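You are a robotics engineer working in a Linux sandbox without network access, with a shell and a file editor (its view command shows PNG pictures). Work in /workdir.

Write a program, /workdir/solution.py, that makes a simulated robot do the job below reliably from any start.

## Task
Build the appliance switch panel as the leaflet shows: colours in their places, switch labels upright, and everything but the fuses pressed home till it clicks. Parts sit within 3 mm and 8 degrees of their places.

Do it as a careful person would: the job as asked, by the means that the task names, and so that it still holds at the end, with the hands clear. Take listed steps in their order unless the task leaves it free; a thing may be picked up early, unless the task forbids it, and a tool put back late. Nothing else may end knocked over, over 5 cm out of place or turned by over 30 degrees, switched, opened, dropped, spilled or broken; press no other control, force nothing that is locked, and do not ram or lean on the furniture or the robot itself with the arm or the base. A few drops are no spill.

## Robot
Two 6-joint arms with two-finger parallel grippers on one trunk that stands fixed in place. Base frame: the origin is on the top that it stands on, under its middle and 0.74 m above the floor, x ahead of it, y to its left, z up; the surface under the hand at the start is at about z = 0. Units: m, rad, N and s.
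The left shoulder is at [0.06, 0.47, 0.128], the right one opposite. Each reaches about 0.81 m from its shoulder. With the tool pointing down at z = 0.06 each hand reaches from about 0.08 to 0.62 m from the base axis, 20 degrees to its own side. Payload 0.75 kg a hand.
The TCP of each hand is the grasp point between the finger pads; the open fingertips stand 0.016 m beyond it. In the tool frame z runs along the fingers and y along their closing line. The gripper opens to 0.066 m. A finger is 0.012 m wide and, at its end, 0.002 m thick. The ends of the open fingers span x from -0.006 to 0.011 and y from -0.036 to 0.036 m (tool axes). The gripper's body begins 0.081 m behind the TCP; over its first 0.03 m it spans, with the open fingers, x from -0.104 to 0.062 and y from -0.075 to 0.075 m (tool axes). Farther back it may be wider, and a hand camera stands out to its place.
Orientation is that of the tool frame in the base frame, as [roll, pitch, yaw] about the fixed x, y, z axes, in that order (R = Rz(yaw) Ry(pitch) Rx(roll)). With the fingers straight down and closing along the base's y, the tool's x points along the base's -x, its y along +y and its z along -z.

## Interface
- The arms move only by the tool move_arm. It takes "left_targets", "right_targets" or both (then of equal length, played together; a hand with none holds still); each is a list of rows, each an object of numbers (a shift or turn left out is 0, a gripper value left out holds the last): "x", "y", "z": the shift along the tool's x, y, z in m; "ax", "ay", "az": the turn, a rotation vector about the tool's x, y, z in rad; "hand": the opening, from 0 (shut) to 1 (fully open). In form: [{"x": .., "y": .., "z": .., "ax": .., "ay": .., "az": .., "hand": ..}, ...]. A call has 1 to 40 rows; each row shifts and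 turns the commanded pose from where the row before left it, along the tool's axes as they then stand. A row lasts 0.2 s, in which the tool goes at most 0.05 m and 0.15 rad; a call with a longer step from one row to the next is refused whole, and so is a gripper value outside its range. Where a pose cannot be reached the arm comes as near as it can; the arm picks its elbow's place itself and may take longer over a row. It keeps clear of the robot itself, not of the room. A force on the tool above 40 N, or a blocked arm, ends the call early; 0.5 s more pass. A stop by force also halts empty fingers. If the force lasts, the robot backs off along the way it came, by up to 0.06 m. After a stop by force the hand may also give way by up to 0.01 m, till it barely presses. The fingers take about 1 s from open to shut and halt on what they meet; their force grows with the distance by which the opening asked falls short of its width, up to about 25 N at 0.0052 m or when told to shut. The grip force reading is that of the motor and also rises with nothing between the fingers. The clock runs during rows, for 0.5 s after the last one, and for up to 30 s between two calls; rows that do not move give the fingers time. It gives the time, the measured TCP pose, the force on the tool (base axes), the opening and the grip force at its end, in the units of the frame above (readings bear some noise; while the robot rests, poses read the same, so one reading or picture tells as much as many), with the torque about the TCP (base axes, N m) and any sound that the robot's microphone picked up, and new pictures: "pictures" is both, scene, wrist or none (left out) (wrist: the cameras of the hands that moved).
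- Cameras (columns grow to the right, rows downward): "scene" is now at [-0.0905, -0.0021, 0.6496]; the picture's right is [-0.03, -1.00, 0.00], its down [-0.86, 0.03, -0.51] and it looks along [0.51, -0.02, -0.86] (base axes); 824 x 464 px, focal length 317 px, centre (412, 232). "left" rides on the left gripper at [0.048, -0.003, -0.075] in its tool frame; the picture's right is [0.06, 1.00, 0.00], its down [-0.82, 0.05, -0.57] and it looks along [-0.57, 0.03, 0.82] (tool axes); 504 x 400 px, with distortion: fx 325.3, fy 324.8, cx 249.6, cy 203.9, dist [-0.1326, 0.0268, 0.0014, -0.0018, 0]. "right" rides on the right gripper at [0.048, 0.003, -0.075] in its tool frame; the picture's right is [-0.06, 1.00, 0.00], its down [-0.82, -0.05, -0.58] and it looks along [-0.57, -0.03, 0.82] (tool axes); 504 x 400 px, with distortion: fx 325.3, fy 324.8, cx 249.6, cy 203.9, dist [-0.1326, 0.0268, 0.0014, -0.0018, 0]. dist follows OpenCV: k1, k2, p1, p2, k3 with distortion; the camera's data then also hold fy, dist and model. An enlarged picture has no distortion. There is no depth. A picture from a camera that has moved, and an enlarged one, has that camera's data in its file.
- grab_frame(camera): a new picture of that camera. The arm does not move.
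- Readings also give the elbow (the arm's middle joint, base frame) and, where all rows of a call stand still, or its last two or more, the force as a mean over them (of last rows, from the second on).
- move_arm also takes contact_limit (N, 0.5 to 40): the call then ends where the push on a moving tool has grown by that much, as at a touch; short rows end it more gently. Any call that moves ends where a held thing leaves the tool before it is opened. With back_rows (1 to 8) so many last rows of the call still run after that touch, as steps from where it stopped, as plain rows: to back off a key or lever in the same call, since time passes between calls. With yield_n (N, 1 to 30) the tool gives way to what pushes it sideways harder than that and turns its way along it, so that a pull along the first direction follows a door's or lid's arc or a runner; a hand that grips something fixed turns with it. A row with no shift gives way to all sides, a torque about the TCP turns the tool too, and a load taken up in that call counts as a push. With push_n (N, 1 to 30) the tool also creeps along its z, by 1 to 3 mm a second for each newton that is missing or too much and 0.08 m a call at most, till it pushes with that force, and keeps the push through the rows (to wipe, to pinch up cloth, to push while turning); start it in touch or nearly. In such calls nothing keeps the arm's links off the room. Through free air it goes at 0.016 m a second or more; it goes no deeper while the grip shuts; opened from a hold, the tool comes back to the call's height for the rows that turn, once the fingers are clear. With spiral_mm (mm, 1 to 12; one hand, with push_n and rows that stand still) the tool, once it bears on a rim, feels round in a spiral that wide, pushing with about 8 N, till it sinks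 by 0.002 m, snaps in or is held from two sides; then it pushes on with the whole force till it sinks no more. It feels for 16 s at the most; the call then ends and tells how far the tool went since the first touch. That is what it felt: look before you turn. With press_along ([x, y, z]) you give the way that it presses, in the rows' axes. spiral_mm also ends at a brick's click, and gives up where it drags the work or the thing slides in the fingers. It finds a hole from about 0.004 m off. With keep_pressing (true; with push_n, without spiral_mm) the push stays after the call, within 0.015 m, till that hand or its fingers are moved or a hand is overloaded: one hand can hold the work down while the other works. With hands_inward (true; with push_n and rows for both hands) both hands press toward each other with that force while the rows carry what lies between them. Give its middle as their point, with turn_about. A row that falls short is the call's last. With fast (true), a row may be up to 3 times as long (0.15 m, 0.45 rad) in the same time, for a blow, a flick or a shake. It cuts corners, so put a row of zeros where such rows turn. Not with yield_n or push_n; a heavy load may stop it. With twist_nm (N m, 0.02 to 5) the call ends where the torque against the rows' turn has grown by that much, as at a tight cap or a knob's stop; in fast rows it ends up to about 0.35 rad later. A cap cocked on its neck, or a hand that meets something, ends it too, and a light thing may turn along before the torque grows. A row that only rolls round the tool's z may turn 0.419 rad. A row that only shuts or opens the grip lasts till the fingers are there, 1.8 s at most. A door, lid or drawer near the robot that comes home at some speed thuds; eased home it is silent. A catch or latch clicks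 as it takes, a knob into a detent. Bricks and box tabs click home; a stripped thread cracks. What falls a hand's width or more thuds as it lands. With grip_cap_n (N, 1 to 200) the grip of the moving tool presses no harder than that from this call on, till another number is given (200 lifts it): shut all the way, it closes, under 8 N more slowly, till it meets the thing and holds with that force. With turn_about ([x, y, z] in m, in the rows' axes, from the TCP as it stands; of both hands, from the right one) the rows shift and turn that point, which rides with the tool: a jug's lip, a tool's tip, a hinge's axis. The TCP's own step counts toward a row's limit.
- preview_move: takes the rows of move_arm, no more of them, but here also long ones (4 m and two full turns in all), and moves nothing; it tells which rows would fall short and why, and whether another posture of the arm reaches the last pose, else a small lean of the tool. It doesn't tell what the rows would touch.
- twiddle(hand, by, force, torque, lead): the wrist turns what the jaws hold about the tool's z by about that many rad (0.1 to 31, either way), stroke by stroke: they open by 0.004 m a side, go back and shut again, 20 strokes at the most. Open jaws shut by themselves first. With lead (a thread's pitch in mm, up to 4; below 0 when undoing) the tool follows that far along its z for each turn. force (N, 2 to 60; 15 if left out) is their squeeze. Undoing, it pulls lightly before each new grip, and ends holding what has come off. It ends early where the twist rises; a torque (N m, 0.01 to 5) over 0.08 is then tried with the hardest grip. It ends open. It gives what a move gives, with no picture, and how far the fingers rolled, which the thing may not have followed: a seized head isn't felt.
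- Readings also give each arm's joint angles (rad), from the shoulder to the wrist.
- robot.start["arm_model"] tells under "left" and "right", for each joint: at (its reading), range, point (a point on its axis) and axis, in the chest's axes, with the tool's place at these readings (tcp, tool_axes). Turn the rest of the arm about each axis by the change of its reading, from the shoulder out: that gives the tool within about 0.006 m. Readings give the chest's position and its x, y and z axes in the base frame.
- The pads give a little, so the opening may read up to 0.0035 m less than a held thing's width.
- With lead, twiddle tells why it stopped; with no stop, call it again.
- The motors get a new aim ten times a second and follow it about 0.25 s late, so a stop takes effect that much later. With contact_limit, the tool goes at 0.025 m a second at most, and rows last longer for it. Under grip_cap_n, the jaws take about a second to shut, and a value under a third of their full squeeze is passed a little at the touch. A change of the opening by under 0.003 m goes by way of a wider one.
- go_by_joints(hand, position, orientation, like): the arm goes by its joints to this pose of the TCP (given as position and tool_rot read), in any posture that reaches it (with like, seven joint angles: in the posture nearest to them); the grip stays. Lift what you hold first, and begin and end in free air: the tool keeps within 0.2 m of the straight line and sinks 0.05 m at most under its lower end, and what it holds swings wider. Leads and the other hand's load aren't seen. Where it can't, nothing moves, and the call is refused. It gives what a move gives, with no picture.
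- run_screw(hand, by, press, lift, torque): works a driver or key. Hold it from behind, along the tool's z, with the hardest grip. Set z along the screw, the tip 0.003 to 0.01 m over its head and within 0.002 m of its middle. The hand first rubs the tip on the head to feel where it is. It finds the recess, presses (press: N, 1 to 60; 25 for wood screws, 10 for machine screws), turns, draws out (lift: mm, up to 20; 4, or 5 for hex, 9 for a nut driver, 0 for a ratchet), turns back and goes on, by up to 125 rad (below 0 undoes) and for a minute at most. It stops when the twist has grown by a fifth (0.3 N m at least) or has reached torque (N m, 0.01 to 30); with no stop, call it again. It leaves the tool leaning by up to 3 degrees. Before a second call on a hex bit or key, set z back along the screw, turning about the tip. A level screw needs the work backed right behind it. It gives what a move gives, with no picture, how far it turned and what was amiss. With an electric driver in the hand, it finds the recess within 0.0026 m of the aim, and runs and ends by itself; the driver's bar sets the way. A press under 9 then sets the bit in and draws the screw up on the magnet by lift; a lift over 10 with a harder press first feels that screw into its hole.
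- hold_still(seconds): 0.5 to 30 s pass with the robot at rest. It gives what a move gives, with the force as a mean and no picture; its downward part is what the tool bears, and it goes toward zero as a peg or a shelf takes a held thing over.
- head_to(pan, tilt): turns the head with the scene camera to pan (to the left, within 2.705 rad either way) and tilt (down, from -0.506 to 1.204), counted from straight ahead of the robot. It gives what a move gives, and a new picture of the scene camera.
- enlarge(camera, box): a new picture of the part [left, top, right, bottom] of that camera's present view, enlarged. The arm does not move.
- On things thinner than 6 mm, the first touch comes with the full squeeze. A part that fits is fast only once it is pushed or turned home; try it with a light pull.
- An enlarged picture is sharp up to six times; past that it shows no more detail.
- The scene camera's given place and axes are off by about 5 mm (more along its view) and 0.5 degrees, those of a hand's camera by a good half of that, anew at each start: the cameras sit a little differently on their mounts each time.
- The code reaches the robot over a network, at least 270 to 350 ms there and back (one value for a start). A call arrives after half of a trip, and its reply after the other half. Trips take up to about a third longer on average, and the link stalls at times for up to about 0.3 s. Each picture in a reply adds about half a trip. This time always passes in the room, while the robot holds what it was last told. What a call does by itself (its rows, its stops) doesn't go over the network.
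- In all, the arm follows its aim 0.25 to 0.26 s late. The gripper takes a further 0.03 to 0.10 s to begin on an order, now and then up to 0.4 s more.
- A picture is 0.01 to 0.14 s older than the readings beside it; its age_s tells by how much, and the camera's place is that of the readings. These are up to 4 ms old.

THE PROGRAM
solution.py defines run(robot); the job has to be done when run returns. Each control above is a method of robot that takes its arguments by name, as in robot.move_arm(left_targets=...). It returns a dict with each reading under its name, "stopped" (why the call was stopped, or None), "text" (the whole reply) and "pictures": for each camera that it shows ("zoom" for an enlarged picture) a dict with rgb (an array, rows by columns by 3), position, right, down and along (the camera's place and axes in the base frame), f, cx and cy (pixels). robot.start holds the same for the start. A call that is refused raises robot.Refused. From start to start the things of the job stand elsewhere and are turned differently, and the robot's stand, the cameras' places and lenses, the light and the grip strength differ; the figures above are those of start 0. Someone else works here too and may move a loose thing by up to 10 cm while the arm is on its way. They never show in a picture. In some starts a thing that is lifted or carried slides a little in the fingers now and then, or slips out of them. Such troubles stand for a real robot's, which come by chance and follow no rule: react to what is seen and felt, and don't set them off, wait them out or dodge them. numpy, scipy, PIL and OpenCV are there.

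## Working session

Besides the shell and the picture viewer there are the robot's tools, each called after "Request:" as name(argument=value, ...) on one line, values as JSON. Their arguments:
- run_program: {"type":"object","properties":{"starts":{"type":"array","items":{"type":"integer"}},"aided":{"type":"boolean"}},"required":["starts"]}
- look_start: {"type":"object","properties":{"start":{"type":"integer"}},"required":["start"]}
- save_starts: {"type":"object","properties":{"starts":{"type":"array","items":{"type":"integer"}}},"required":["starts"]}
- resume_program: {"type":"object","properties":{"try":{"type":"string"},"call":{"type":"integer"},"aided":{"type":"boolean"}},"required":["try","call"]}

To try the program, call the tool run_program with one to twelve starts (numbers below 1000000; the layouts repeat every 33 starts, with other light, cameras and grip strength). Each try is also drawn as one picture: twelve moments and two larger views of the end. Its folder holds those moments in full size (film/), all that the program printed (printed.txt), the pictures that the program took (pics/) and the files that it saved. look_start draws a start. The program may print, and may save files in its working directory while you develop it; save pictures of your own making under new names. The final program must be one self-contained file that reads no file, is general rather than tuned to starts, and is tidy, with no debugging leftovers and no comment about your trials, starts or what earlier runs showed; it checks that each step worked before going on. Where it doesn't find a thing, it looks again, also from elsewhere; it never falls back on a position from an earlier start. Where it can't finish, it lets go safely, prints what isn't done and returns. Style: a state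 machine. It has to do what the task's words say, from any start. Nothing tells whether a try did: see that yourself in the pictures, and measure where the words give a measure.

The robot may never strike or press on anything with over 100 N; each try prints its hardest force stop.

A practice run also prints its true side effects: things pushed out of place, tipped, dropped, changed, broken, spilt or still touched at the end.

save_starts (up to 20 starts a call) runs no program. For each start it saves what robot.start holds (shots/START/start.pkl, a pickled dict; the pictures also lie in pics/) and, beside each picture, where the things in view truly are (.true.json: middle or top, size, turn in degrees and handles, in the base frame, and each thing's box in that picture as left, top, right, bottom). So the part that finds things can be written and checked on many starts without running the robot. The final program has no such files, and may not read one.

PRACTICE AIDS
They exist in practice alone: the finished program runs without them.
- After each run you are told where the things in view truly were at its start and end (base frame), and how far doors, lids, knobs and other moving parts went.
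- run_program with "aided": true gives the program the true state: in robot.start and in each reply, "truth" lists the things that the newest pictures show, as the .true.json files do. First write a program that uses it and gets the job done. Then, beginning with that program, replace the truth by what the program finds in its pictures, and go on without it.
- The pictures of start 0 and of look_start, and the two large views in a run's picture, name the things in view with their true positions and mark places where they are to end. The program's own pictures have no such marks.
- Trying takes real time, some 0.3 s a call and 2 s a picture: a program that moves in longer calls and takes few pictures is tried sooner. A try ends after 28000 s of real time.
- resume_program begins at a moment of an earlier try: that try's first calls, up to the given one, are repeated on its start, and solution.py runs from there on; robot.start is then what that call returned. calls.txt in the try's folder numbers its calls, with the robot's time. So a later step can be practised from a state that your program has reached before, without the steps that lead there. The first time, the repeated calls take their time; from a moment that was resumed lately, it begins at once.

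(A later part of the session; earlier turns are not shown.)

```bash
cd /workdir && wc -l src/*.py dev/*.py && cat src/j_job.py
```

```text
    80 src/a_geom.py
    45 src/b_kin.py
   369 src/c_vision.py
   158 src/d_parts.py
    93 src/e_kinds.py
   165 src/f_finder.py
   319 src/g_robot.py
   247 src/h_station.py
   175 src/i_plan.py
   485 src/j_job.py
     8 dev/a1.py
    18 dev/a2.py
    32 dev/a3.py
    19 dev/a4.py
    33 dev/a5.py
    19 dev/a6.py
    19 dev/a7.py
    10 dev/a8.py
    12 dev/a9.py
     4 dev/build.py
    16 dev/c1.py
     9 dev/c2.py
    29 dev/c3.py
    40 dev/c4.py
    31 dev/c5.py
     9 dev/cp.py
    18 dev/cp2.py
    28 dev/cp3.py
    10 dev/cp4.py
    16 dev/cp5.py
    17 dev/cp6.py
    19 dev/cp7.py
    60 dev/dims0.py
    48 dev/dims1.py
    20 dev/f1.py
    22 dev/f2.py
    10 dev/f3.py
     9 dev/fing.py
    11 dev/fu.py
    23 dev/fu2.py
   110 dev/hooks.py
    10 dev/j1.py
    15 dev/j2.py
    24 dev/j3.py
   354 dev/lab.py
    68 dev/lib0.py
    37 dev/mock.py
    18 dev/mont.py
     1 dev/none.py
     8 dev/pz.py
    19 dev/pz2.py
     4 dev/sf.py
    33 dev/sm.py
     8 dev/st.py
    25 dev/t1.py
    27 dev/t2.py
    25 dev/t3.py
    12 dev/tm.py
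    16 dev/tr.py
   143 dev/vt.py
    83 dev/x1.py
    11 dev/x10.py
     9 dev/x11.py
    11 dev/x12.py
     9 dev/x13.py
     8 dev/x14.py
    10 dev/x15.py
    58 dev/x2.py
     8 dev/x3.py
    39 dev/x4.py
    35 dev/x5.py
    47 dev/x6.py
    48 dev/x7.py
   100 dev/x8.py
    25 dev/x9.py
    56 dev/xlib.py
  4269 total
# ---------------------------------------------------------------- the job

MOST_TRIES = 12
MOST_ENTRIES = 4
MOST_PRESSES = 3
CAP_RATE = 1.0
SHAKE = (4, 8, 10, 10, 3, -4, -8, -10, -10, -4, 0, 0)
SHAKE_LIFT = False


def slot_miss(kind, slot, frame):
    """How far a part's worst corner lies beside its place in the slot, and how far above it its ends lie."""
    local = inverse(slot) @ frame
    ends = np.outer((-0.45, 0.45), (EY if kind.long else EX) * kind.size) * bool(kind.period)
    off = carry(local, ends) - ends
    return np.linalg.norm(off[:, :2], axis=1).max(), off[:, 2].max()


def press_frame(spot, rot):
    """The tool frame, turned by rot, at which the lowest corners of the fingertips lie round the spot."""
    return pose(spot - rot @ (TIP - EX * np.clip(rot[2, 0] * 30, -5, 5) * MM), rot)


def gripped(tool, frame, grip):
    """A part's frame in the tool's once the fingers have shut on it and squared it up between them."""
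    held, planned = inverse(tool) @ frame, inverse(grip.tool)
    miss = gap(planned, held)
    return nudged(planned, miss * (1, 0, 1, 0, 1, 0))


class Job:
    """The state machine: each state is a method that returns the next state."""

    def __init__(self, robot):
        self.station = Station(robot)
        self.link, self.planner = self.station.link, Planner(self.station)
        self.stages, self.built, self.tries = leaflet_stages(), [], Counter()
        self.searched = 0
        self.move = self.held = self.panel = self.slot = None
        self.entries = self.presses = self.snaps = self.doubts = 0
        self.remedies, self.sure = None, False

    def run(self):
        state = self.calibrate
        while state:
            state = state()

    def pending(self):
        return [step for stage in self.stages for step in stage if step not in self.built]

    def wanted(self):
        return Counter((step.kind, step.colour) for step in self.pending())

    def missing(self):
        return self.wanted() - Counter((part.kind, part.colour) for part in self.station.parts)

    def home(self):
        return self.panel @ self.slot

    def snapped(self):
        """Whether a catch has taken since the part in hand came to its slot."""
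        return self.link.heard["snap"] > self.snaps

    def unclicked(self):
        """How many of the catches built so far don't hold."""
        return sum(step.kind is not FUSE for step in self.built) - self.link.catches() - self.doubts

    # finding out what to do

    def calibrate(self):
        station = self.station
        for arm in station.arms:
            station.park(arm)
        if not any(station.find_housing(tilt) for tilt in (1.05, 0.95, 1.15)):
            print("The housing is nowhere to be seen.")
            return self.finish
        station.find_fixtures()
        for arm in station.arms:
            if not (station.calibrate(arm) or station.calibrate(arm)):
                print("The %s hand's camera shows too little to work by." % arm.side)
                return self.finish
        station.find_fixtures()
        return self.survey

    def survey(self):
        if not self.pending():
            return self.finish
        self.station.survey(self.wanted())
        return self.search if self.missing() and not self.searched else self.plan

    def search(self):
        """Looks with the hands' cameras where the scene camera can't see, and failing that everywhere."""
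        station = self.station
        x, y, _ = station.housing()[:3, 3]
        spots = [(x + 0.11, y + 0.05), (x + 0.11, y - 0.05)]
        if self.searched:
            spots += list(product(np.arange(0.08, 0.7, 0.14), np.arange(-0.6, 0.55, 0.16)))
        self.searched += 1
        for spot in np.column_stack([spots, np.zeros(len(spots))]):
            way = self.planner.lookout(spot) if self.missing() else None
            if way:
                view = station.travel(*way, hand=OPEN, still=1, picture=True)
                station.hand_survey(way[0], view, spot, self.wanted())
        return self.plan

    def plan(self):
        stage = next(steps for steps in ([step for step in stage if step not in self.built] for stage in self.stages) if steps)
        for step in sorted((step for step in stage if self.tries[step] < MOST_TRIES), key=lambda step: self.tries[step]):
            parts = [part for part in self.station.parts if part.kind is step.kind and part.colour in (step.colour, None)]
            moves = [move for move in (self.planner.plan(part, step) for part in parts) if move]
            if moves:
                self.tries[step] += 1
                self.move = min(moves, key=lambda move: move.cost + 5 * (move.part.colour is None))
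                return self.approach
        return self.search if self.searched < 3 else self.finish

    # taking a part

    def approach(self):
        """Hovers over the part, twice, and sees where it really stands."""
        station, move = self.station, self.move
        arm, part = move.arm, move.part
        top = carry(move.frame, part.kind.corners)[:, 2].max()
        over = top - carry(move.frame @ move.grip.tool, TIP)[2]
        if not arm.can_follow(station.route(arm, move.frame @ move.grip.tool)):
            self.planner.refuse(arm, move.frame @ move.grip.tool)
            return self.plan
        for rise, reach in ((over + 30 * MM, 18 * MM), (over + 7 * MM, 4 * MM)):
            tool = move.frame @ move.grip.tool
            goal, options = raised(arm, tool, tool[2, 3] + rise), dict(hand=move.opening, still=1, picture=True)
            view = station.travel(arm, goal, **options) if reach > 5 * MM else arm.go(goal, 0.015, **options)
            others = [(other.kind.shape, other.frame) for other in station.parts if other is not part]
            seen = station.finder(view, [arm.jaws(), *others]).fit(
                part.kind, part.colour, [move.frame], reach, 3 * MM, 0.7 * DEG)
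            if seen.score < GOOD - 0.1 or arm.short:
                self.planner.refuse(arm, tool, 2.0)
                if reach > 5 * MM:
                    station.parts.remove(part)
                return self.withdraw
            moved, move.frame = norm(seen.middle() - carry(move.frame, part.kind.centre)), seen.frame
            if moved > 8 * MM or seen.colour not in (part.colour, None):
                part.frame, part.colour = seen.frame, seen.colour
                return self.plan
        return self.grasp

    def grasp(self):
        move = self.move
        arm, tool = move.arm, move.frame @ move.grip.tool
        arm.go(shifted(tool, EZ * 0.5 * MM), 0.008, free=False)
        for count in range(5):
            miss = carry(tool, TIP) - arm.tip()
            worst = max(norm(miss[:2]), abs(miss[2]))
            if worst < (1.4 + 0.4 * count) * MM or worst > 7 * MM or arm.short or count == 4:
                break
            arm.creep(arm.tip(), miss * (1, 1, abs(miss[2]) > 1.4 * MM), free=False)
        if worst > 3.2 * MM or arm.short:
            self.planner.refuse(arm, tool, 3.0)
            return self.withdraw
        arm.settle()
        held = gripped(arm.tool(), move.frame, move.grip)
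        arm.send([], hand=0, still=1)
        if not -3.5 * MM < arm.opening() - move.grip.width < 2 * MM:
            self.planner.refuse(arm, tool, 1.0)
            return self.withdraw
        self.held, self.entries = held, 0
        view = arm.go(raised(arm, arm.tool(), tool[2, 3] + 25 * MM), 0.01, still=1, picture=True)
        if not self.see_held(view, fresh=True):
            return self.withdraw
        return self.bring if move.step else self.set_down

    def see_held(self, view, fresh=False):
        """Tells whether the part is still in the fingers; its pose there changes only where the view clearly asks for it."""
        arm, shape = self.move.arm, self.move.part.kind.shape
        if arm.opening() < 4 * MM:
            return False
        tool = arm.tool()
        guess, axes = tool @ self.held, tool[:3, :3]
        blockers = [(*arm.jaws(), 0.8 * MM), (self.station.panel, self.station.housing(), -0.5 * MM)]
        firm = (np.array([0.8, 0.8, 0.8]) * MM, np.array([0.7, 1.0, 1.0]) * DEG) if fresh else (0.2 * MM, 0.2 * DEG)
        best = refine([view], shape, guess, belief(*firm, axes), None, blockers, (5, 3, 2, 1.5) if fresh else (2, 1.5))
        if fresh and best.share > 0.5:
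            self.held = inverse(tool) @ best.frame
        pivots = [tool @ pose(TIP * 0.8, turn(EY * angle * DEG)) @ pose(-TIP * 0.8) @ self.held for angle in range(-30, 31, 5)]
        for enough, play, swing, reach, starts, depths in ((0.9, 2, 3, 10, None, (0,)),
                                                           (0.7, 8, 20, 40, pivots, (-4 * MM, 0, 4 * MM, 8 * MM))):
            if best.share < enough:
                trust = belief(np.array([play, 1, play]) * MM, np.array([1, swing, 1.5]) * DEG, axes)
                fit = search([view], shape, guess, trust, reach, blockers, depths=depths, starts=starts, keep=len(depths))
                if fit.share > max(best.share + 0.1, 0.55):
                    best, self.held = fit, inverse(tool) @ fit.frame
        self.sure = best.share > 0.5
        return True

    def withdraw(self):
        """Opens the hand where it is and takes it straight up."""
        arm = self.move.arm
        if arm.opening() < self.move.grip.width + 5 * MM:
            arm.send([], hand=min(self.move.grip.width + 8 * MM, OPEN), still=1)
        arm.go(raised(arm, arm.tool(), arm.tool()[2, 3] + 40 * MM), 0.012, free=False)
        self.searched = 0
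        return self.audit

    def put_aside(self):
        """Gives up this grip: finds a spot on the bench from which to take the part anew."""
        move = self.move
        self.planner.refuse(move.arm, move.goal @ move.grip.tool, 2.0)
        move.goal, move.step = self.planner.aside(move, self.held), None
        if move.goal is None:
            move.goal = move.frame
        return self.set_down

    def set_down(self):
        """Stands the part on the bench, for another grip or the other hand."""
        station, move = self.station, self.move
        arm, kind = move.arm, move.part.kind
        for count, rise in enumerate((25 * MM, 10 * MM)):
            tool = shifted(move.goal, EZ * rise) @ inverse(self.held)
            if not self.can_take(tool):
                tool = pose(shifted(move.goal, EZ * rise)[:3, 3] - (move.goal @ move.grip.tool)[:3, :3] @ self.held[:3, 3],
                            (move.goal @ move.grip.tool)[:3, :3])
            options = dict(still=1, picture=True)
            view = arm.go(tool, 0.008, **options) if count else station.travel(arm, tool, 0.03, **options)
            if not self.see_held(view):
                return self.withdraw
        for _ in range(8):
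            points = carry(arm.tool() @ self.held, kind.corners)
            height = points[:, 2].min() - carry(move.goal, kind.corners)[:, 2].min()
            before = arm.tip()[2]
            arm.creep(arm.tip(), -EZ * np.clip(height + 2.5 * MM, 2.5 * MM, 6 * MM), free=False)
            if arm.short or height < 2 * MM and before - arm.tip()[2] < 0.7 * MM:
                break
        move.part.frame = shifted(move.goal, ((arm.tool() @ self.held)[:3, 3] - move.goal[:3, 3]) * (1, 1, 0))
        return self.withdraw

    def can_take(self, tool):
        """Whether the arm can hold the part at this tool frame without touching anything."""
        arm = self.move.arm
        fingers, body = hand_room(tool, arm.opening(), self.station.obstacles(self.move.part))
        return joints_for(arm, tool) is not None and fingers[0] > 0 and body[0] > 4 * MM

    # putting it in

    def see_slot(self, view, frame):
        """Sees the panel past the part, which is at this frame."""
        panel = self.station.see_panel(self.move.arm, view, [(self.move.part.kind.shape, frame)])
        self.panel = self.station.housing() if panel is None else panel

    def measure(self, view):
        """Sees the held part and the panel; tells whether the part is still in the fingers."""
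        if not self.see_held(view):
            return False
        self.see_slot(view, self.move.arm.tool() @ self.held)
        return True

    def over_slot(self, rise):
        """The tool frame that holds the part this far above home."""
        return shifted(self.home(), EZ * rise) @ inverse(self.held)

    def offset(self):
        """The step from home to where the readings put the held part."""
        return gap(self.home(), self.move.arm.tool() @ self.held)

    def bring(self):
        station, move = self.station, self.move
        self.panel = station.housing()
        self.slot = inverse(self.panel) @ shifted(move.goal, -EZ * OVER_HOME)
        for _ in range(2):
            if not self.can_take(self.over_slot(move.part.kind.loose)):
                break
            view = station.travel(move.arm, self.over_slot(move.part.kind.entry + 22 * MM), 0.03, still=1, picture=True)
            if not self.measure(view):
                return self.withdraw
            if self.sure and norm(self.offset()[:2]) < 25 * MM:
                return self.align
        return self.put_aside

    def align(self):
        """Holds the part square over its slot, till a look shows that it has stayed put in the fingers."""
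        arm, kind = self.move.arm, self.move.part.kind
        arm.rebase()
        for rise in (10, 8, 7):
            if not self.sure or not self.can_take(self.over_slot(kind.loose)):
                break
            if not self.measure(arm.go(self.over_slot(kind.entry + rise * MM), 0.006, still=1, picture=True)):
                return self.withdraw
            off = self.offset()
            if norm(off[:2]) < 4 * MM and norm(off[3:5]) < 1.3 * DEG and self.sure and not arm.short:
                self.snaps = self.link.heard["snap"]
                return self.insert
        return self.put_aside

    def insert(self):
        """Lowers the part in short steps with a light push; where it hangs, it is rubbed round the rim."""
        arm, kind = self.move.arm, self.move.part.kind
        stalls = 0
        for _ in range(24):
            off, point = self.offset(), (arm.tool() @ self.held)[:3, 3]
            inside = off[2] < kind.mouth - 3 * MM
            if off[2] < kind.loose or stalls > (1 if inside else 5) or arm.short or self.snapped():
                break
            drop = max(4 * MM, (2.5 + 0.5 * stalls) * arm.give(point))
            drop = min(drop, off[2] - kind.loose + (2.5 + 0.7 * stalls) * MM)
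            back = -off * (not inside)
            arm.creep(point, np.r_[back[:2], -drop], back[5] * (kind.period > 0), (0.5 + 0.5 * stalls) * MM * (stalls > 0),
                      free=off[2] - drop > kind.entry + 3 * MM, still=1)
            stalls = stalls + 1 if off[2] - self.offset()[2] < 1.2 * MM else 0
        if not self.measure(arm.send([], still=1, picture=True)):
            return self.inspect
        beside, above = slot_miss(kind, self.home(), arm.tool() @ self.held)
        if beside < 3 * MM and above < kind.mouth - 1.5 * MM or self.snapped():
            return self.release
        self.entries += 1
        arm.creep(arm.tip(), EZ * (kind.entry + 14 * MM - self.offset()[2]), free=False)
        return self.align if self.entries < MOST_ENTRIES else self.put_aside

    def release(self):
        """Lets go of the part in its fit, and brings the fingertips over its ledge."""
        arm, kind = self.move.arm, self.move.part.kind
        (height, opening), self.presses = kind.ledges[0], 0
        if opening * MM > self.move.grip.width:
            arm.send([], hand=opening * MM, still=1)
            return self.press
        arm.send([], hand=self.move.grip.width + 6 * MM, still=1)
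        if kind is FUSE:
            return self.inspect
        tool = arm.tool()
        ledge = press_frame(carry(self.home(), EZ * height * MM), tool[:3, :3])
        arm.go(shifted(tool, EZ * (ledge[2, 3] + 13 * MM - tool[2, 3])), 0.006, free=False)
        arm.go(shifted(ledge, EZ * 11 * MM), 0.01, hand=opening * MM, still=4)
        return self.press

    def come_over(self, spot, opening):
        """Brings the fingertips from above to just over a ledge of the part in its slot."""
        arm, kind = self.move.arm, self.move.step.kind
        ledge, top = press_frame(spot, arm.tool()[:3, :3]), carry(self.home(), EZ * kind.size[2])[2]
        straddles = kind in (SWITCH, BARREL)
        arm.go(shifted(ledge, EZ * (top + 12 * MM - spot[2])), 0.01, hand=opening + 6 * MM * straddles, still=4)
        if straddles:
            arm.go(shifted(ledge, EZ * min(7 * MM, top - spot[2] - 1 * MM)), 0.006, free=False)
            arm.send([], hand=opening, still=1)

    def push_home(self, spot, owed, most):
        """Bears down on the spot, ever harder, till so many more catches hold or the push is most newtons.

        A catch takes only under a moderate push on its own part, and a hard push at the end of a row frees the yoke."""
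        arm, kind, link = self.move.arm, self.move.step.kind, self.link
        catches, pops = link.catches() + owed, link.heard["pop"]
        rate, push, rubs = CAP_RATE if kind is CAP else 2.0, 0.0, 0
        arm.go(shifted(press_frame(spot, arm.tool()[:3, :3]), EZ * 3 * MM), 0.003, free=False, still=1)
        for _ in range(30):
            tip = arm.tip()
            height = tip[2] - spot[2]
            if link.catches() >= catches or link.heard["pop"] > pops or arm.short or push >= most or height < -3 * MM:
                break
            if height > 3.5 * MM and (push > 4.5 or height > 6 * MM) and rubs < 4:
                rubs += 1
                arm.creep(tip, -EZ * 1 * MM, 0.0, (0.5 + 0.5 * rubs) * MM, free=False, still=1)
            else:
                arm.send([arm.wound(-rate * EZ)], still=1)
                push += rate
            push = max(push - (tip[2] - arm.tip()[2]) / arm.give(tip), 0)
        if not arm.short:
            arm.send([arm.wound(push * EZ)])
        arm.creep(arm.tip(), EZ * 5 * MM, free=False)
        if kind in (SWITCH, BARREL):
            arm.send([], hand=arm.opening() + 4 * MM)

    def press(self):
        kind = self.move.step.kind
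        spot = carry(self.home(), EZ * kind.ledges[0][0] * MM)
        most = 2 if kind is FUSE else (16 if kind is CAP else 11) + 5 * self.presses
        self.push_home(spot, 0 if self.snapped() else 1, most)
        self.presses += 1
        return self.inspect

    def clear_off(self):
        """Takes the hand up from the part in its slot and opens it; gives the view from there."""
        arm = self.move.arm
        top = carry(self.home(), EZ * self.move.step.kind.size[2])[2]
        arm.go(raised(arm, arm.tool(), arm.tool()[2, 3] + max(top + 14 * MM - arm.tip()[2], 10 * MM)), 0.008, free=False)
        arm.rebase()
        return arm.send([], hand=OPEN, picture=True)

    def inspect(self):
        """Looks whether the part is home."""
        station, arm, step = self.station, self.move.arm, self.move.step
        kind, view = step.kind, self.clear_off()
        self.see_slot(view, self.home())
        home = self.home()
        blockers = [(*arm.jaws(), 0.8 * MM), (station.panel, self.panel, -0.5 * MM)]
        fit = search([view], kind.shape, home, belief((1 * MM, 1 * MM, 4 * MM), 2 * DEG), 10, blockers)
        beside, above = slot_miss(kind, home, fit.frame)
        there = fit.share > 0.5 and beside < 2.5 * MM and above < 2.5 * MM
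        spent = self.presses >= MOST_PRESSES
        if there and (kind is FUSE or self.snapped() or spent) or self.snapped() and spent:
            self.built.append(step)
            station.parts.remove(self.move.part)
            station.panel = panel_shape(self.built)
            return self.audit
        if not spent and (fit.share > 0.5 or self.snapped()):
            height, opening = kind.ledges[0]
            self.come_over(carry(home, EZ * height * MM), opening * MM)
            return self.press
        return self.withdraw

    # making good what has come loose

    def covered(self, step):
        return any(other.kind in COVERS and other.x == step.x for other in self.built)

    def suspects(self, last):
        """What to try, in order, for a catch that let go during this step: a part, and whether to shake it first.

        A hidden catch is reached by shaking the part above it loose and pressing on that."""
        def hidden(step):
            capped = any(other.kind is CAP and (other.x, other.y) == (step.x, step.y) for other in self.built)
            return step.kind is FUSE or step.kind is BARREL and capped or step.kind in YOKES and self.covered(step)

        near = sorted((step for step in self.built if not hidden(step)),
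                      key=lambda step: (step.x != last.x, step.kind not in YOKES, abs(step.y - last.y)))
        row, rest = [step for step in near if step.x == last.x], [step for step in near if step.x != last.x]
        first = [(step, step.kind is CAP) for step in row[:1]] * 2
        first[1:1] = [(step, False) for step in row[1:] if step.kind is not CAP]
        first += [(step, True) for step in row if step.kind in COVERS]
        return first * 2 + [(step, False) for step in rest] + [
            (step, True) for step in row[1:] + rest if step.kind in (CAP, *COVERS)] + first

    def audit(self):
        """Every pop must have been made good by a snap; else the parts that may be loose are gone over."""
        if self.unclicked() > 0 and self.remedies is None:
            self.remedies = self.suspects(self.move.step or self.built[-1])
        while self.unclicked() > 0 and self.remedies:
            step, shake = self.remedies.pop(0)
            move = self.planner.revisit(step, self.built)
            if move:
                self.move, self.panel = move, self.station.housing()
                self.slot = inverse(self.panel) @ shifted(move.goal, -EZ * OVER_HOME)
                tool = move.goal @ move.grip.tool
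                view = self.station.travel(move.arm, shifted(tool, EZ * (self.panel[2, 3] + 68 * MM - tool[2, 3])), 0.03,
                                           hand=move.opening, still=1, picture=True)
                self.see_slot(view, self.home())
                return self.shake if shake else self.mend
        self.doubts += self.unclicked()
        self.remedies = None
        return self.survey

    def shake(self):
        """Grips a part of the panel and pushes it to and fro, which frees its catch and those under it."""
        arm, move = self.move.arm, self.move
        tool = shifted(self.home(), EZ * 2.5 * MM) @ move.grip.tool
        arm.go(tool, 0.006, free=False)
        arm.settle()
        arm.send([], hand=0, still=1)
        across, rest = unit(tool[:3, 1] * (1, 1, 0)), arm.aim
        arm.send([arm.wound(across * force) for force in SHAKE])
        if move.step.kind in COVERS or SHAKE_LIFT:
            arm.creep(arm.tip(), EZ * 3 * MM, free=False, still=1)
        arm.send([], hand=move.opening, still=1)
        arm.go(shifted(arm.tool(), EZ * (self.panel[2, 3] + 54 * MM - arm.tip()[2])), 0.008, free=False)
        return self.mend

    def mend(self):
        """Presses a part of the panel home again."""
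        arm, step = self.move.arm, self.move.step
        height, opening = step.kind.ledges[-1 if self.covered(step) else 0]
        end = math.copysign(66 * MM, arm.shoulder[1]) * (step.kind in YOKES)
        spot = carry(self.home(), EZ * height * MM) + end * self.panel[:3, 1]
        self.come_over(spot, opening * MM)
        self.push_home(spot, self.unclicked(), 15 if step.kind is CAP else 8 if abs(step.y) > 30 else 11)
        self.clear_off()
        return self.audit

    def finish(self):
        for arm in self.station.arms:
            self.station.park(arm)
        for step in self.pending():
            print("Not done: the %s." % step)
        if self.doubts > 0:
            print("Not done: %d of the catches didn't click home." % self.doubts)
        elif not self.pending():
            print("The panel is built.")


def run(robot):
    Job(robot).run()
```

```bash
cd /workdir && cat src/g_robot.py
```

```text
# ---------------------------------------------------------------- the robot

SIDES = ("left", "right")
OPEN = 0.066
TIP = np.array([3.7, 0.0, 16.0]) * MM
STIFFNESS = np.array([170.0, 230.0, 430.0, 90.0, 135.0, 30.0])


def rod(start, end, width):
    """A drum of this width in mm round a line, as a shape and its frame."""
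    way = unit(end - start)
    rot = turn(unit(np.cross(EZ, way)) * math.acos(np.clip(way[2], -1, 1)))
    return block_shape(width, -width / 2, norm(end - start) / MM + width / 2), pose(start, rot)


FOOT, COLUMN = block_shape(226, 0, 8), block_shape(152, 0, 200)
MAST = [(block_shape(104, 0, 45), np.eye(4)), (block_shape(76, 0, 95), np.eye(4)),
        rod(np.array([-0.002, 0, 0.1]), np.array([-0.09, 0, 0.5]), 40)]


def camera_frame(picture):
    u, _, vt = np.linalg.svd(np.column_stack([picture["right"], picture["down"], picture["along"]]))
    return pose(picture["position"], u @ vt)


def weight_torques(shoulder, joints):
    """Roughly what the arm's own weight asks of each joint."""
    tool, points, axes = links(shoulder, joints)
    torques = np.zeros(6)
    for mass, at, count in ((0.8, points[1:3].mean(0), 2), (0.6, points[2:4].mean(0), 3), (0.2, points[4], 3),
                            (0.9, points[4] + 0.08 * tool[:3, 2], 6)):
        torques[:count] += (np.cross(at - points, -9.81 * mass * EZ) * axes).sum(1)[:count]
    return torques


def tool_heading(frame):
    """The yaw of tool_rot that closes the fingers along the same line."""
    return math.atan2(-frame[0, 1], frame[1, 1])


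class Link:
    """The robot's controls with the newest readings, and a count of the sounds heard."""

    def __init__(self, robot):
        self.robot, self.reading, self.heard = robot, robot.start, Counter()

    def call(self, control, **arguments):
        reply = getattr(self.robot, control)(**arguments)
        if "left_position" in reply:
            self.reading = reply
        for sound in ("snap", "pop", "thud"):
            self.heard[sound] += str(reply.get("heard")).count(sound)
        return reply

    def attempt(self, control, **arguments):
        """A call that may be refused, which gives None."""
        try:
            return self.call(control, **arguments)
        except self.robot.Refused:
            return None

    def catches(self):
        """How many catches hold: each snaps as it takes and pops as it lets go."""
        return self.heard["snap"] - self.heard["pop"]


class Calibration:
    """A Kalman filter for what the readings leave out: joint offsets and flex, camera mounts, the housing's place."""

    ARMS = {"left": 0, "right": 18}
    HOUSING, SCENE = slice(36, 42), slice(42, 48)

    def __init__(self):
        arm = np.r_[np.full(6, 0.03), np.array([0.1, 1, 6, 6, 6, 0.1]) * MM, np.full(3, 5 * MM), np.full(3, 0.4 * DEG)]
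        housing = (0.3, 0.3, 0.7 * MM, 0.02 * DEG, 0.02 * DEG, 3 * DEG)
        self.state = np.zeros(48)
        self.spread = np.diag(np.r_[arm, arm, housing, np.full(3, 6 * MM), np.full(3, 0.5 * DEG)] ** 2)
        self.state[38] = DECK * MM

    def bend(self, arm, joints, state=None):
        """How far the joints truly stand from these readings."""
        own = (self.state if state is None else state)[self.ARMS[arm.side]:]
        return own[:6] + own[6:12] * weight_torques(arm.shoulder, joints)

    def tool(self, arm, joints, state=None):
        return links(arm.shoulder, joints + self.bend(arm, joints, state))[0]

    def mount(self, arm, state=None):
        return nudged(arm.mount, (self.state if state is None else state)[self.ARMS[arm.side]:][12:18])

    def housing(self, state=None):
        return nudged(np.eye(4), (self.state if state is None else state)[self.HOUSING])

    def scene(self, given, state=None):
        return given @ nudged(np.eye(4), (self.state if state is None else state)[self.SCENE])

    def expect(self, predict, floor):
        """The frame that predict makes of the state, its slopes by the state, and its information matrix."""
        frame = predict(self.state)
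        slopes = np.column_stack([gap(frame, predict(self.state + step)) for step in np.eye(48) * 1e-5]) / 1e-5
        return frame, slopes, np.linalg.inv(slopes @ self.spread @ slopes.T + floor)

    def learn(self, frame, slopes, fit, floor):
        """Takes in a fit of the frame that was expected; returns how surprising it was."""
        noise = np.linalg.inv(fit.told + belief(0.1, 1.0)) + floor
        miss = gap(frame, fit.frame)
        weight = np.linalg.inv(slopes @ self.spread @ slopes.T + noise)
        surprise = float(miss @ weight @ miss)
        weight = np.linalg.inv(slopes @ self.spread @ slopes.T + noise * max(1.0, surprise / 15))
        gain = self.spread @ slopes.T @ weight
        self.state = self.state + gain @ miss
        self.spread = self.spread - gain @ slopes @ self.spread
        return surprise


class Friction:
    """Learns how far each joint trails its aim: an offset, and a dead band to either side of it."""

    def __init__(self):
        self.offset = np.zeros(6)
        self.band = np.array([3.5, 17.0, 9.0, 3.5, 3.5, 4.5]) * MM
        self.spread = np.array([np.diag([4 * MM, 0.3 * band]) ** 2 for band in self.band])

    def lag(self, load, way):
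        sag = np.array([0, -4 + 3.5 * load[1], 7, 0, 1.5, 0]) * MM
        return sag + self.offset - way * self.band

    def learn(self, miss, way, travel):
        for j in range(6):
            self.spread[j] += np.diag([0.7 * MM + min(0.03 * travel, 4 * MM), 0.03 * self.band[j]]) ** 2
            if way[j]:
                slopes = np.array([1.0, -way[j]])
                gain = self.spread[j] @ slopes / (slopes @ self.spread[j] @ slopes + (1.2 * MM) ** 2)
                self.offset[j] += gain[0] * miss[j]
                self.band[j] = max(self.band[j] + gain[1] * miss[j], 1 * MM)
                self.spread[j] -= np.outer(gain, slopes @ self.spread[j])


class Arm:
    """One arm, moved by true tool frames: it allows for the calibration and for the joints' friction."""

    def __init__(self, link, calibration, side):
        self.link, self.calibration, self.side = link, calibration, side
        self.shoulder = np.array(link.reading["arm_model"][side]["point"][1]) + link.reading["chest position"]
        self.mount = inverse(self.read_frame()) @ camera_frame(link.reading["pictures"][side])
        self.friction = Friction()
        self.aim = self.read_frame()
        self.exact = self.short = False

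    def read(self, name):
        return self.link.reading[self.side + "_" + name]

    def read_frame(self):
        return pose(self.read("position"), Rotation.from_euler("xyz", self.read("tool_rot")).as_matrix())

    def joints(self):
        roll = self.read("joint angles")[6] * (-1 if self.side == "left" else 1)
        return solve_joints(self.shoulder, self.read_frame(), roll, stretch=True)

    def tool(self):
        return self.calibration.tool(self, self.joints())

    def opening(self):
        return self.read("grip_width")

    def tip(self):
        return carry(self.tool(), TIP)

    def readings_for(self, tool, roll=0.0):
        joints = solve_joints(self.shoulder, tool, roll, stretch=True)
        return joints - self.calibration.bend(self, joints - self.calibration.bend(self, joints))

    def glide(self, start, end, pace, around=False):
        """Frames that ease from start to end: straight, or round the shoulder with the wrist's roll kept in range."""
        ends = [start, end]
        offsets = [frame[:3, 3] - self.shoulder for frame in ends]
        polar = np.array([(math.atan2(y, x), math.hypot(x, y), z) for x, y, z in offsets])
        yaws = [bearing + wrap(tool_heading(frame) - bearing) for frame, bearing in zip(ends, polar[:, 0])]
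        if not around:
            yaws[1] = yaws[0] + wrap(yaws[1] - yaws[0])
        rests = [turn(-EZ * yaw) @ frame[:3, :3] for frame, yaw in zip(ends, yaws)]
        swing = turn_vector(rests[1] @ rests[0].T)
        length = norm(offsets[1] - offsets[0]) * (1.3 if around else 1.0)
        count = math.ceil(1.7 * max(length / pace, (abs(yaws[1] - yaws[0]) + norm(swing)) / 0.14)) + 1
        frames = []
        for share in np.arange(1, count + 1) / count:
            share -= 0.7 * math.sin(2 * math.pi * share) / (2 * math.pi)
            bearing, radius, height = polar[0] + share * (polar[1] - polar[0])
            offset = np.array([radius * math.cos(bearing), radius * math.sin(bearing), height]) if around else (
                offsets[0] + share * (offsets[1] - offsets[0]))
            rot = turn(EZ * (yaws[0] + share * (yaws[1] - yaws[0]))) @ turn(swing * share) @ rests[0]
            frames.append(pose(self.shoulder + offset, rot))
        return frames

    def go(self, tool, pace=0.03, **options):
        return self.follow(self.glide(self.tool(), tool, pace), **options)

    def follow(self, frames, **options):
        path = [self.joints()]
        for frame in frames:
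            path.append(self.readings_for(frame, path[-1][5]))
        return self.steer(path[1:], **options)

    def steer(self, path, free=True, **options):
        """Moves through joint readings; only in free air does the miss at the end tell about friction."""
        before = anchor = self.joints()
        lag = before - self.aim_joints()
        way, aims = np.zeros(6), []
        for k, joints in enumerate(path):
            ahead = path[min(k + 1, len(path) - 1)] - anchor
            moving = np.abs(ahead) > 1 * MM
            way, anchor = np.where(moving, np.sign(ahead), way), np.where(moving, joints, anchor)
            aim = joints - np.where(way, self.friction.lag(weight_torques(self.shoulder, joints), way), lag)
            aims.append(links(self.shoulder, aim)[0])
        view = self.send(aims, **options)
        if free and self.exact:
            self.friction.learn(self.joints() - path[-1], way, norm(path[-1] - before))
        return view

    def creep(self, point, shift, twist=0.0, rub=0.0, **options):
        """Shifts a point a little: up or down by the whole arm, sideways by the wrist, which has the least friction.

        With rub, the point goes round a spiral of that radius on its way."""
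        joints = self.joints()
        slopes = jacobian(self.shoulder, joints + self.calibration.bend(self, joints), point)
        ways = np.column_stack([np.linalg.solve(slopes, np.eye(6)[2]), np.eye(6)[:, 3:]])
        step = ways @ np.linalg.solve(slopes[[0, 1, 2, 5]] @ ways, np.r_[shift, twist])
        count = math.ceil(norm(shift) / (3 * MM)) + 1
        path = [joints + step * share for share in np.arange(1, count + 1) / count]
        for angle in np.arange(1, 25) * math.pi / 4 if rub else ():
            radius = rub * abs(math.sin(angle / 6)) ** 0.5
            circle = radius * np.array([math.cos(angle), math.sin(angle), 9 * math.sin(0.7 * angle)])
            path.append(joints + step + np.r_[0, 0, 0, np.linalg.solve(slopes[[0, 1, 5], 3:], circle)])
        return self.steer(path, **options)

    def give(self, point):
        """How far the point yields to a push from below, in m/N."""
        return float(jacobian(self.shoulder, self.joints(), point)[2] ** 2 @ (1 / STIFFNESS))

    def settle(self, **options):
        """Takes the strain off the joints, so that they stay where they are."""
        joints = self.joints()
        aim = joints - self.friction.lag(weight_torques(self.shoulder, joints), 0)
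        return self.send([links(self.shoulder, aim)[0]], **options)

    def rebase(self):
        """After a stop the commanded pose is uncertain; going by the joints, in free air, makes it known again."""
        if not self.exact:
            aim = shifted(self.read_frame(), EZ * 5 * MM)
            reply = self.link.attempt("go_by_joints", hand=self.side, position=aim[:3, 3].tolist(),
                                      orientation=Rotation.from_matrix(aim[:3, :3]).as_euler("xyz").tolist(),
                                      like=list(self.read("joint angles")))
            if reply:
                self.exact = not reply["stopped"]
                self.aim = aim if self.exact else self.read_frame()

    def aim_joints(self):
        return solve_joints(self.shoulder, self.aim, self.joints()[5], stretch=True)

    def wound(self, force):
        """The aim at which the fingertips push with this much more force."""
        joints = self.aim_joints()
        slopes = jacobian(self.shoulder, joints, carry(self.aim, TIP))[:3]
        return links(self.shoulder, joints + slopes.T @ force / STIFFNESS)[0]

    def rows(self, aims, shift, angle):
        """Rows that lead through these aims in steps no longer than shift and angle, and the last aim."""
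        rows, now = [], self.aim
        for aim in aims:
            step = gap(now, aim)
            count = math.ceil(max(norm(step[:3]) / shift, norm(step[3:]) / angle, 1e-9))
            for _ in range(count):
                local = np.kron(np.eye(2), now[:3, :3].T) @ step / count
                rows.append(dict(zip(("x", "y", "z", "ax", "ay", "az"), map(float, local))))
                now = nudged(now, step / count)
        return rows, now

    def can_follow(self, frames):
        """Asks the robot whether it would keep clear of itself on the way through these frames."""
        stride = math.ceil(len(frames) / 30)
        aims = [links(self.shoulder, self.readings_for(frame))[0] for frame in frames[::-stride][::-1]]
        reply = self.link.call("preview_move", **{self.side + "_targets": self.rows(aims, 1.0, 3.0)[0]})
        return "robot's body" not in reply["text"]

    def send(self, aims, hand=None, still=0, picture=False, **options):
        """Plays these aims as rows, one after the other."""
        rows, self.aim = self.rows(aims, 0.049, 0.148)
        if hand is not None:
            rows = rows or [{}]
            rows[0]["hand"] = float(np.clip(hand / OPEN, 0, 1))
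        rows += [{}] * still
        while rows:
            batch, rows = rows[:40], rows[40:]
            pictures = "wrist" if picture and not rows else "none"
            reply = self.link.call("move_arm", **{self.side + "_targets": batch}, pictures=pictures, **options)
            self.short = bool(reply["stopped"]) or any("out of reach" in key for key in reply)
            if self.short:
                self.aim, self.exact = self.read_frame(), False
                break
        if picture and self.side not in reply["pictures"]:
            reply = self.link.call("grab_frame", camera=self.side)
        return self.view(reply["pictures"][self.side]) if picture else None

    def view(self, picture):
        return View(picture, self.tool() @ self.calibration.mount(self))

    def jaws(self):
        """The fingers as something that hides edges."""
        return jaw_shape(self.opening()), self.tool()

    def foot(self):
        at = pose(self.shoulder * (1, 1, 0))
        return [(FOOT, at), (COLUMN, at)]

    def limbs(self):
        tool, points, _ = links(self.shoulder, self.joints())
        return [rod(points[1], points[2], 90), rod(points[2], points[4], 70), rod(points[4], tool[:3, 3], 150)]
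```

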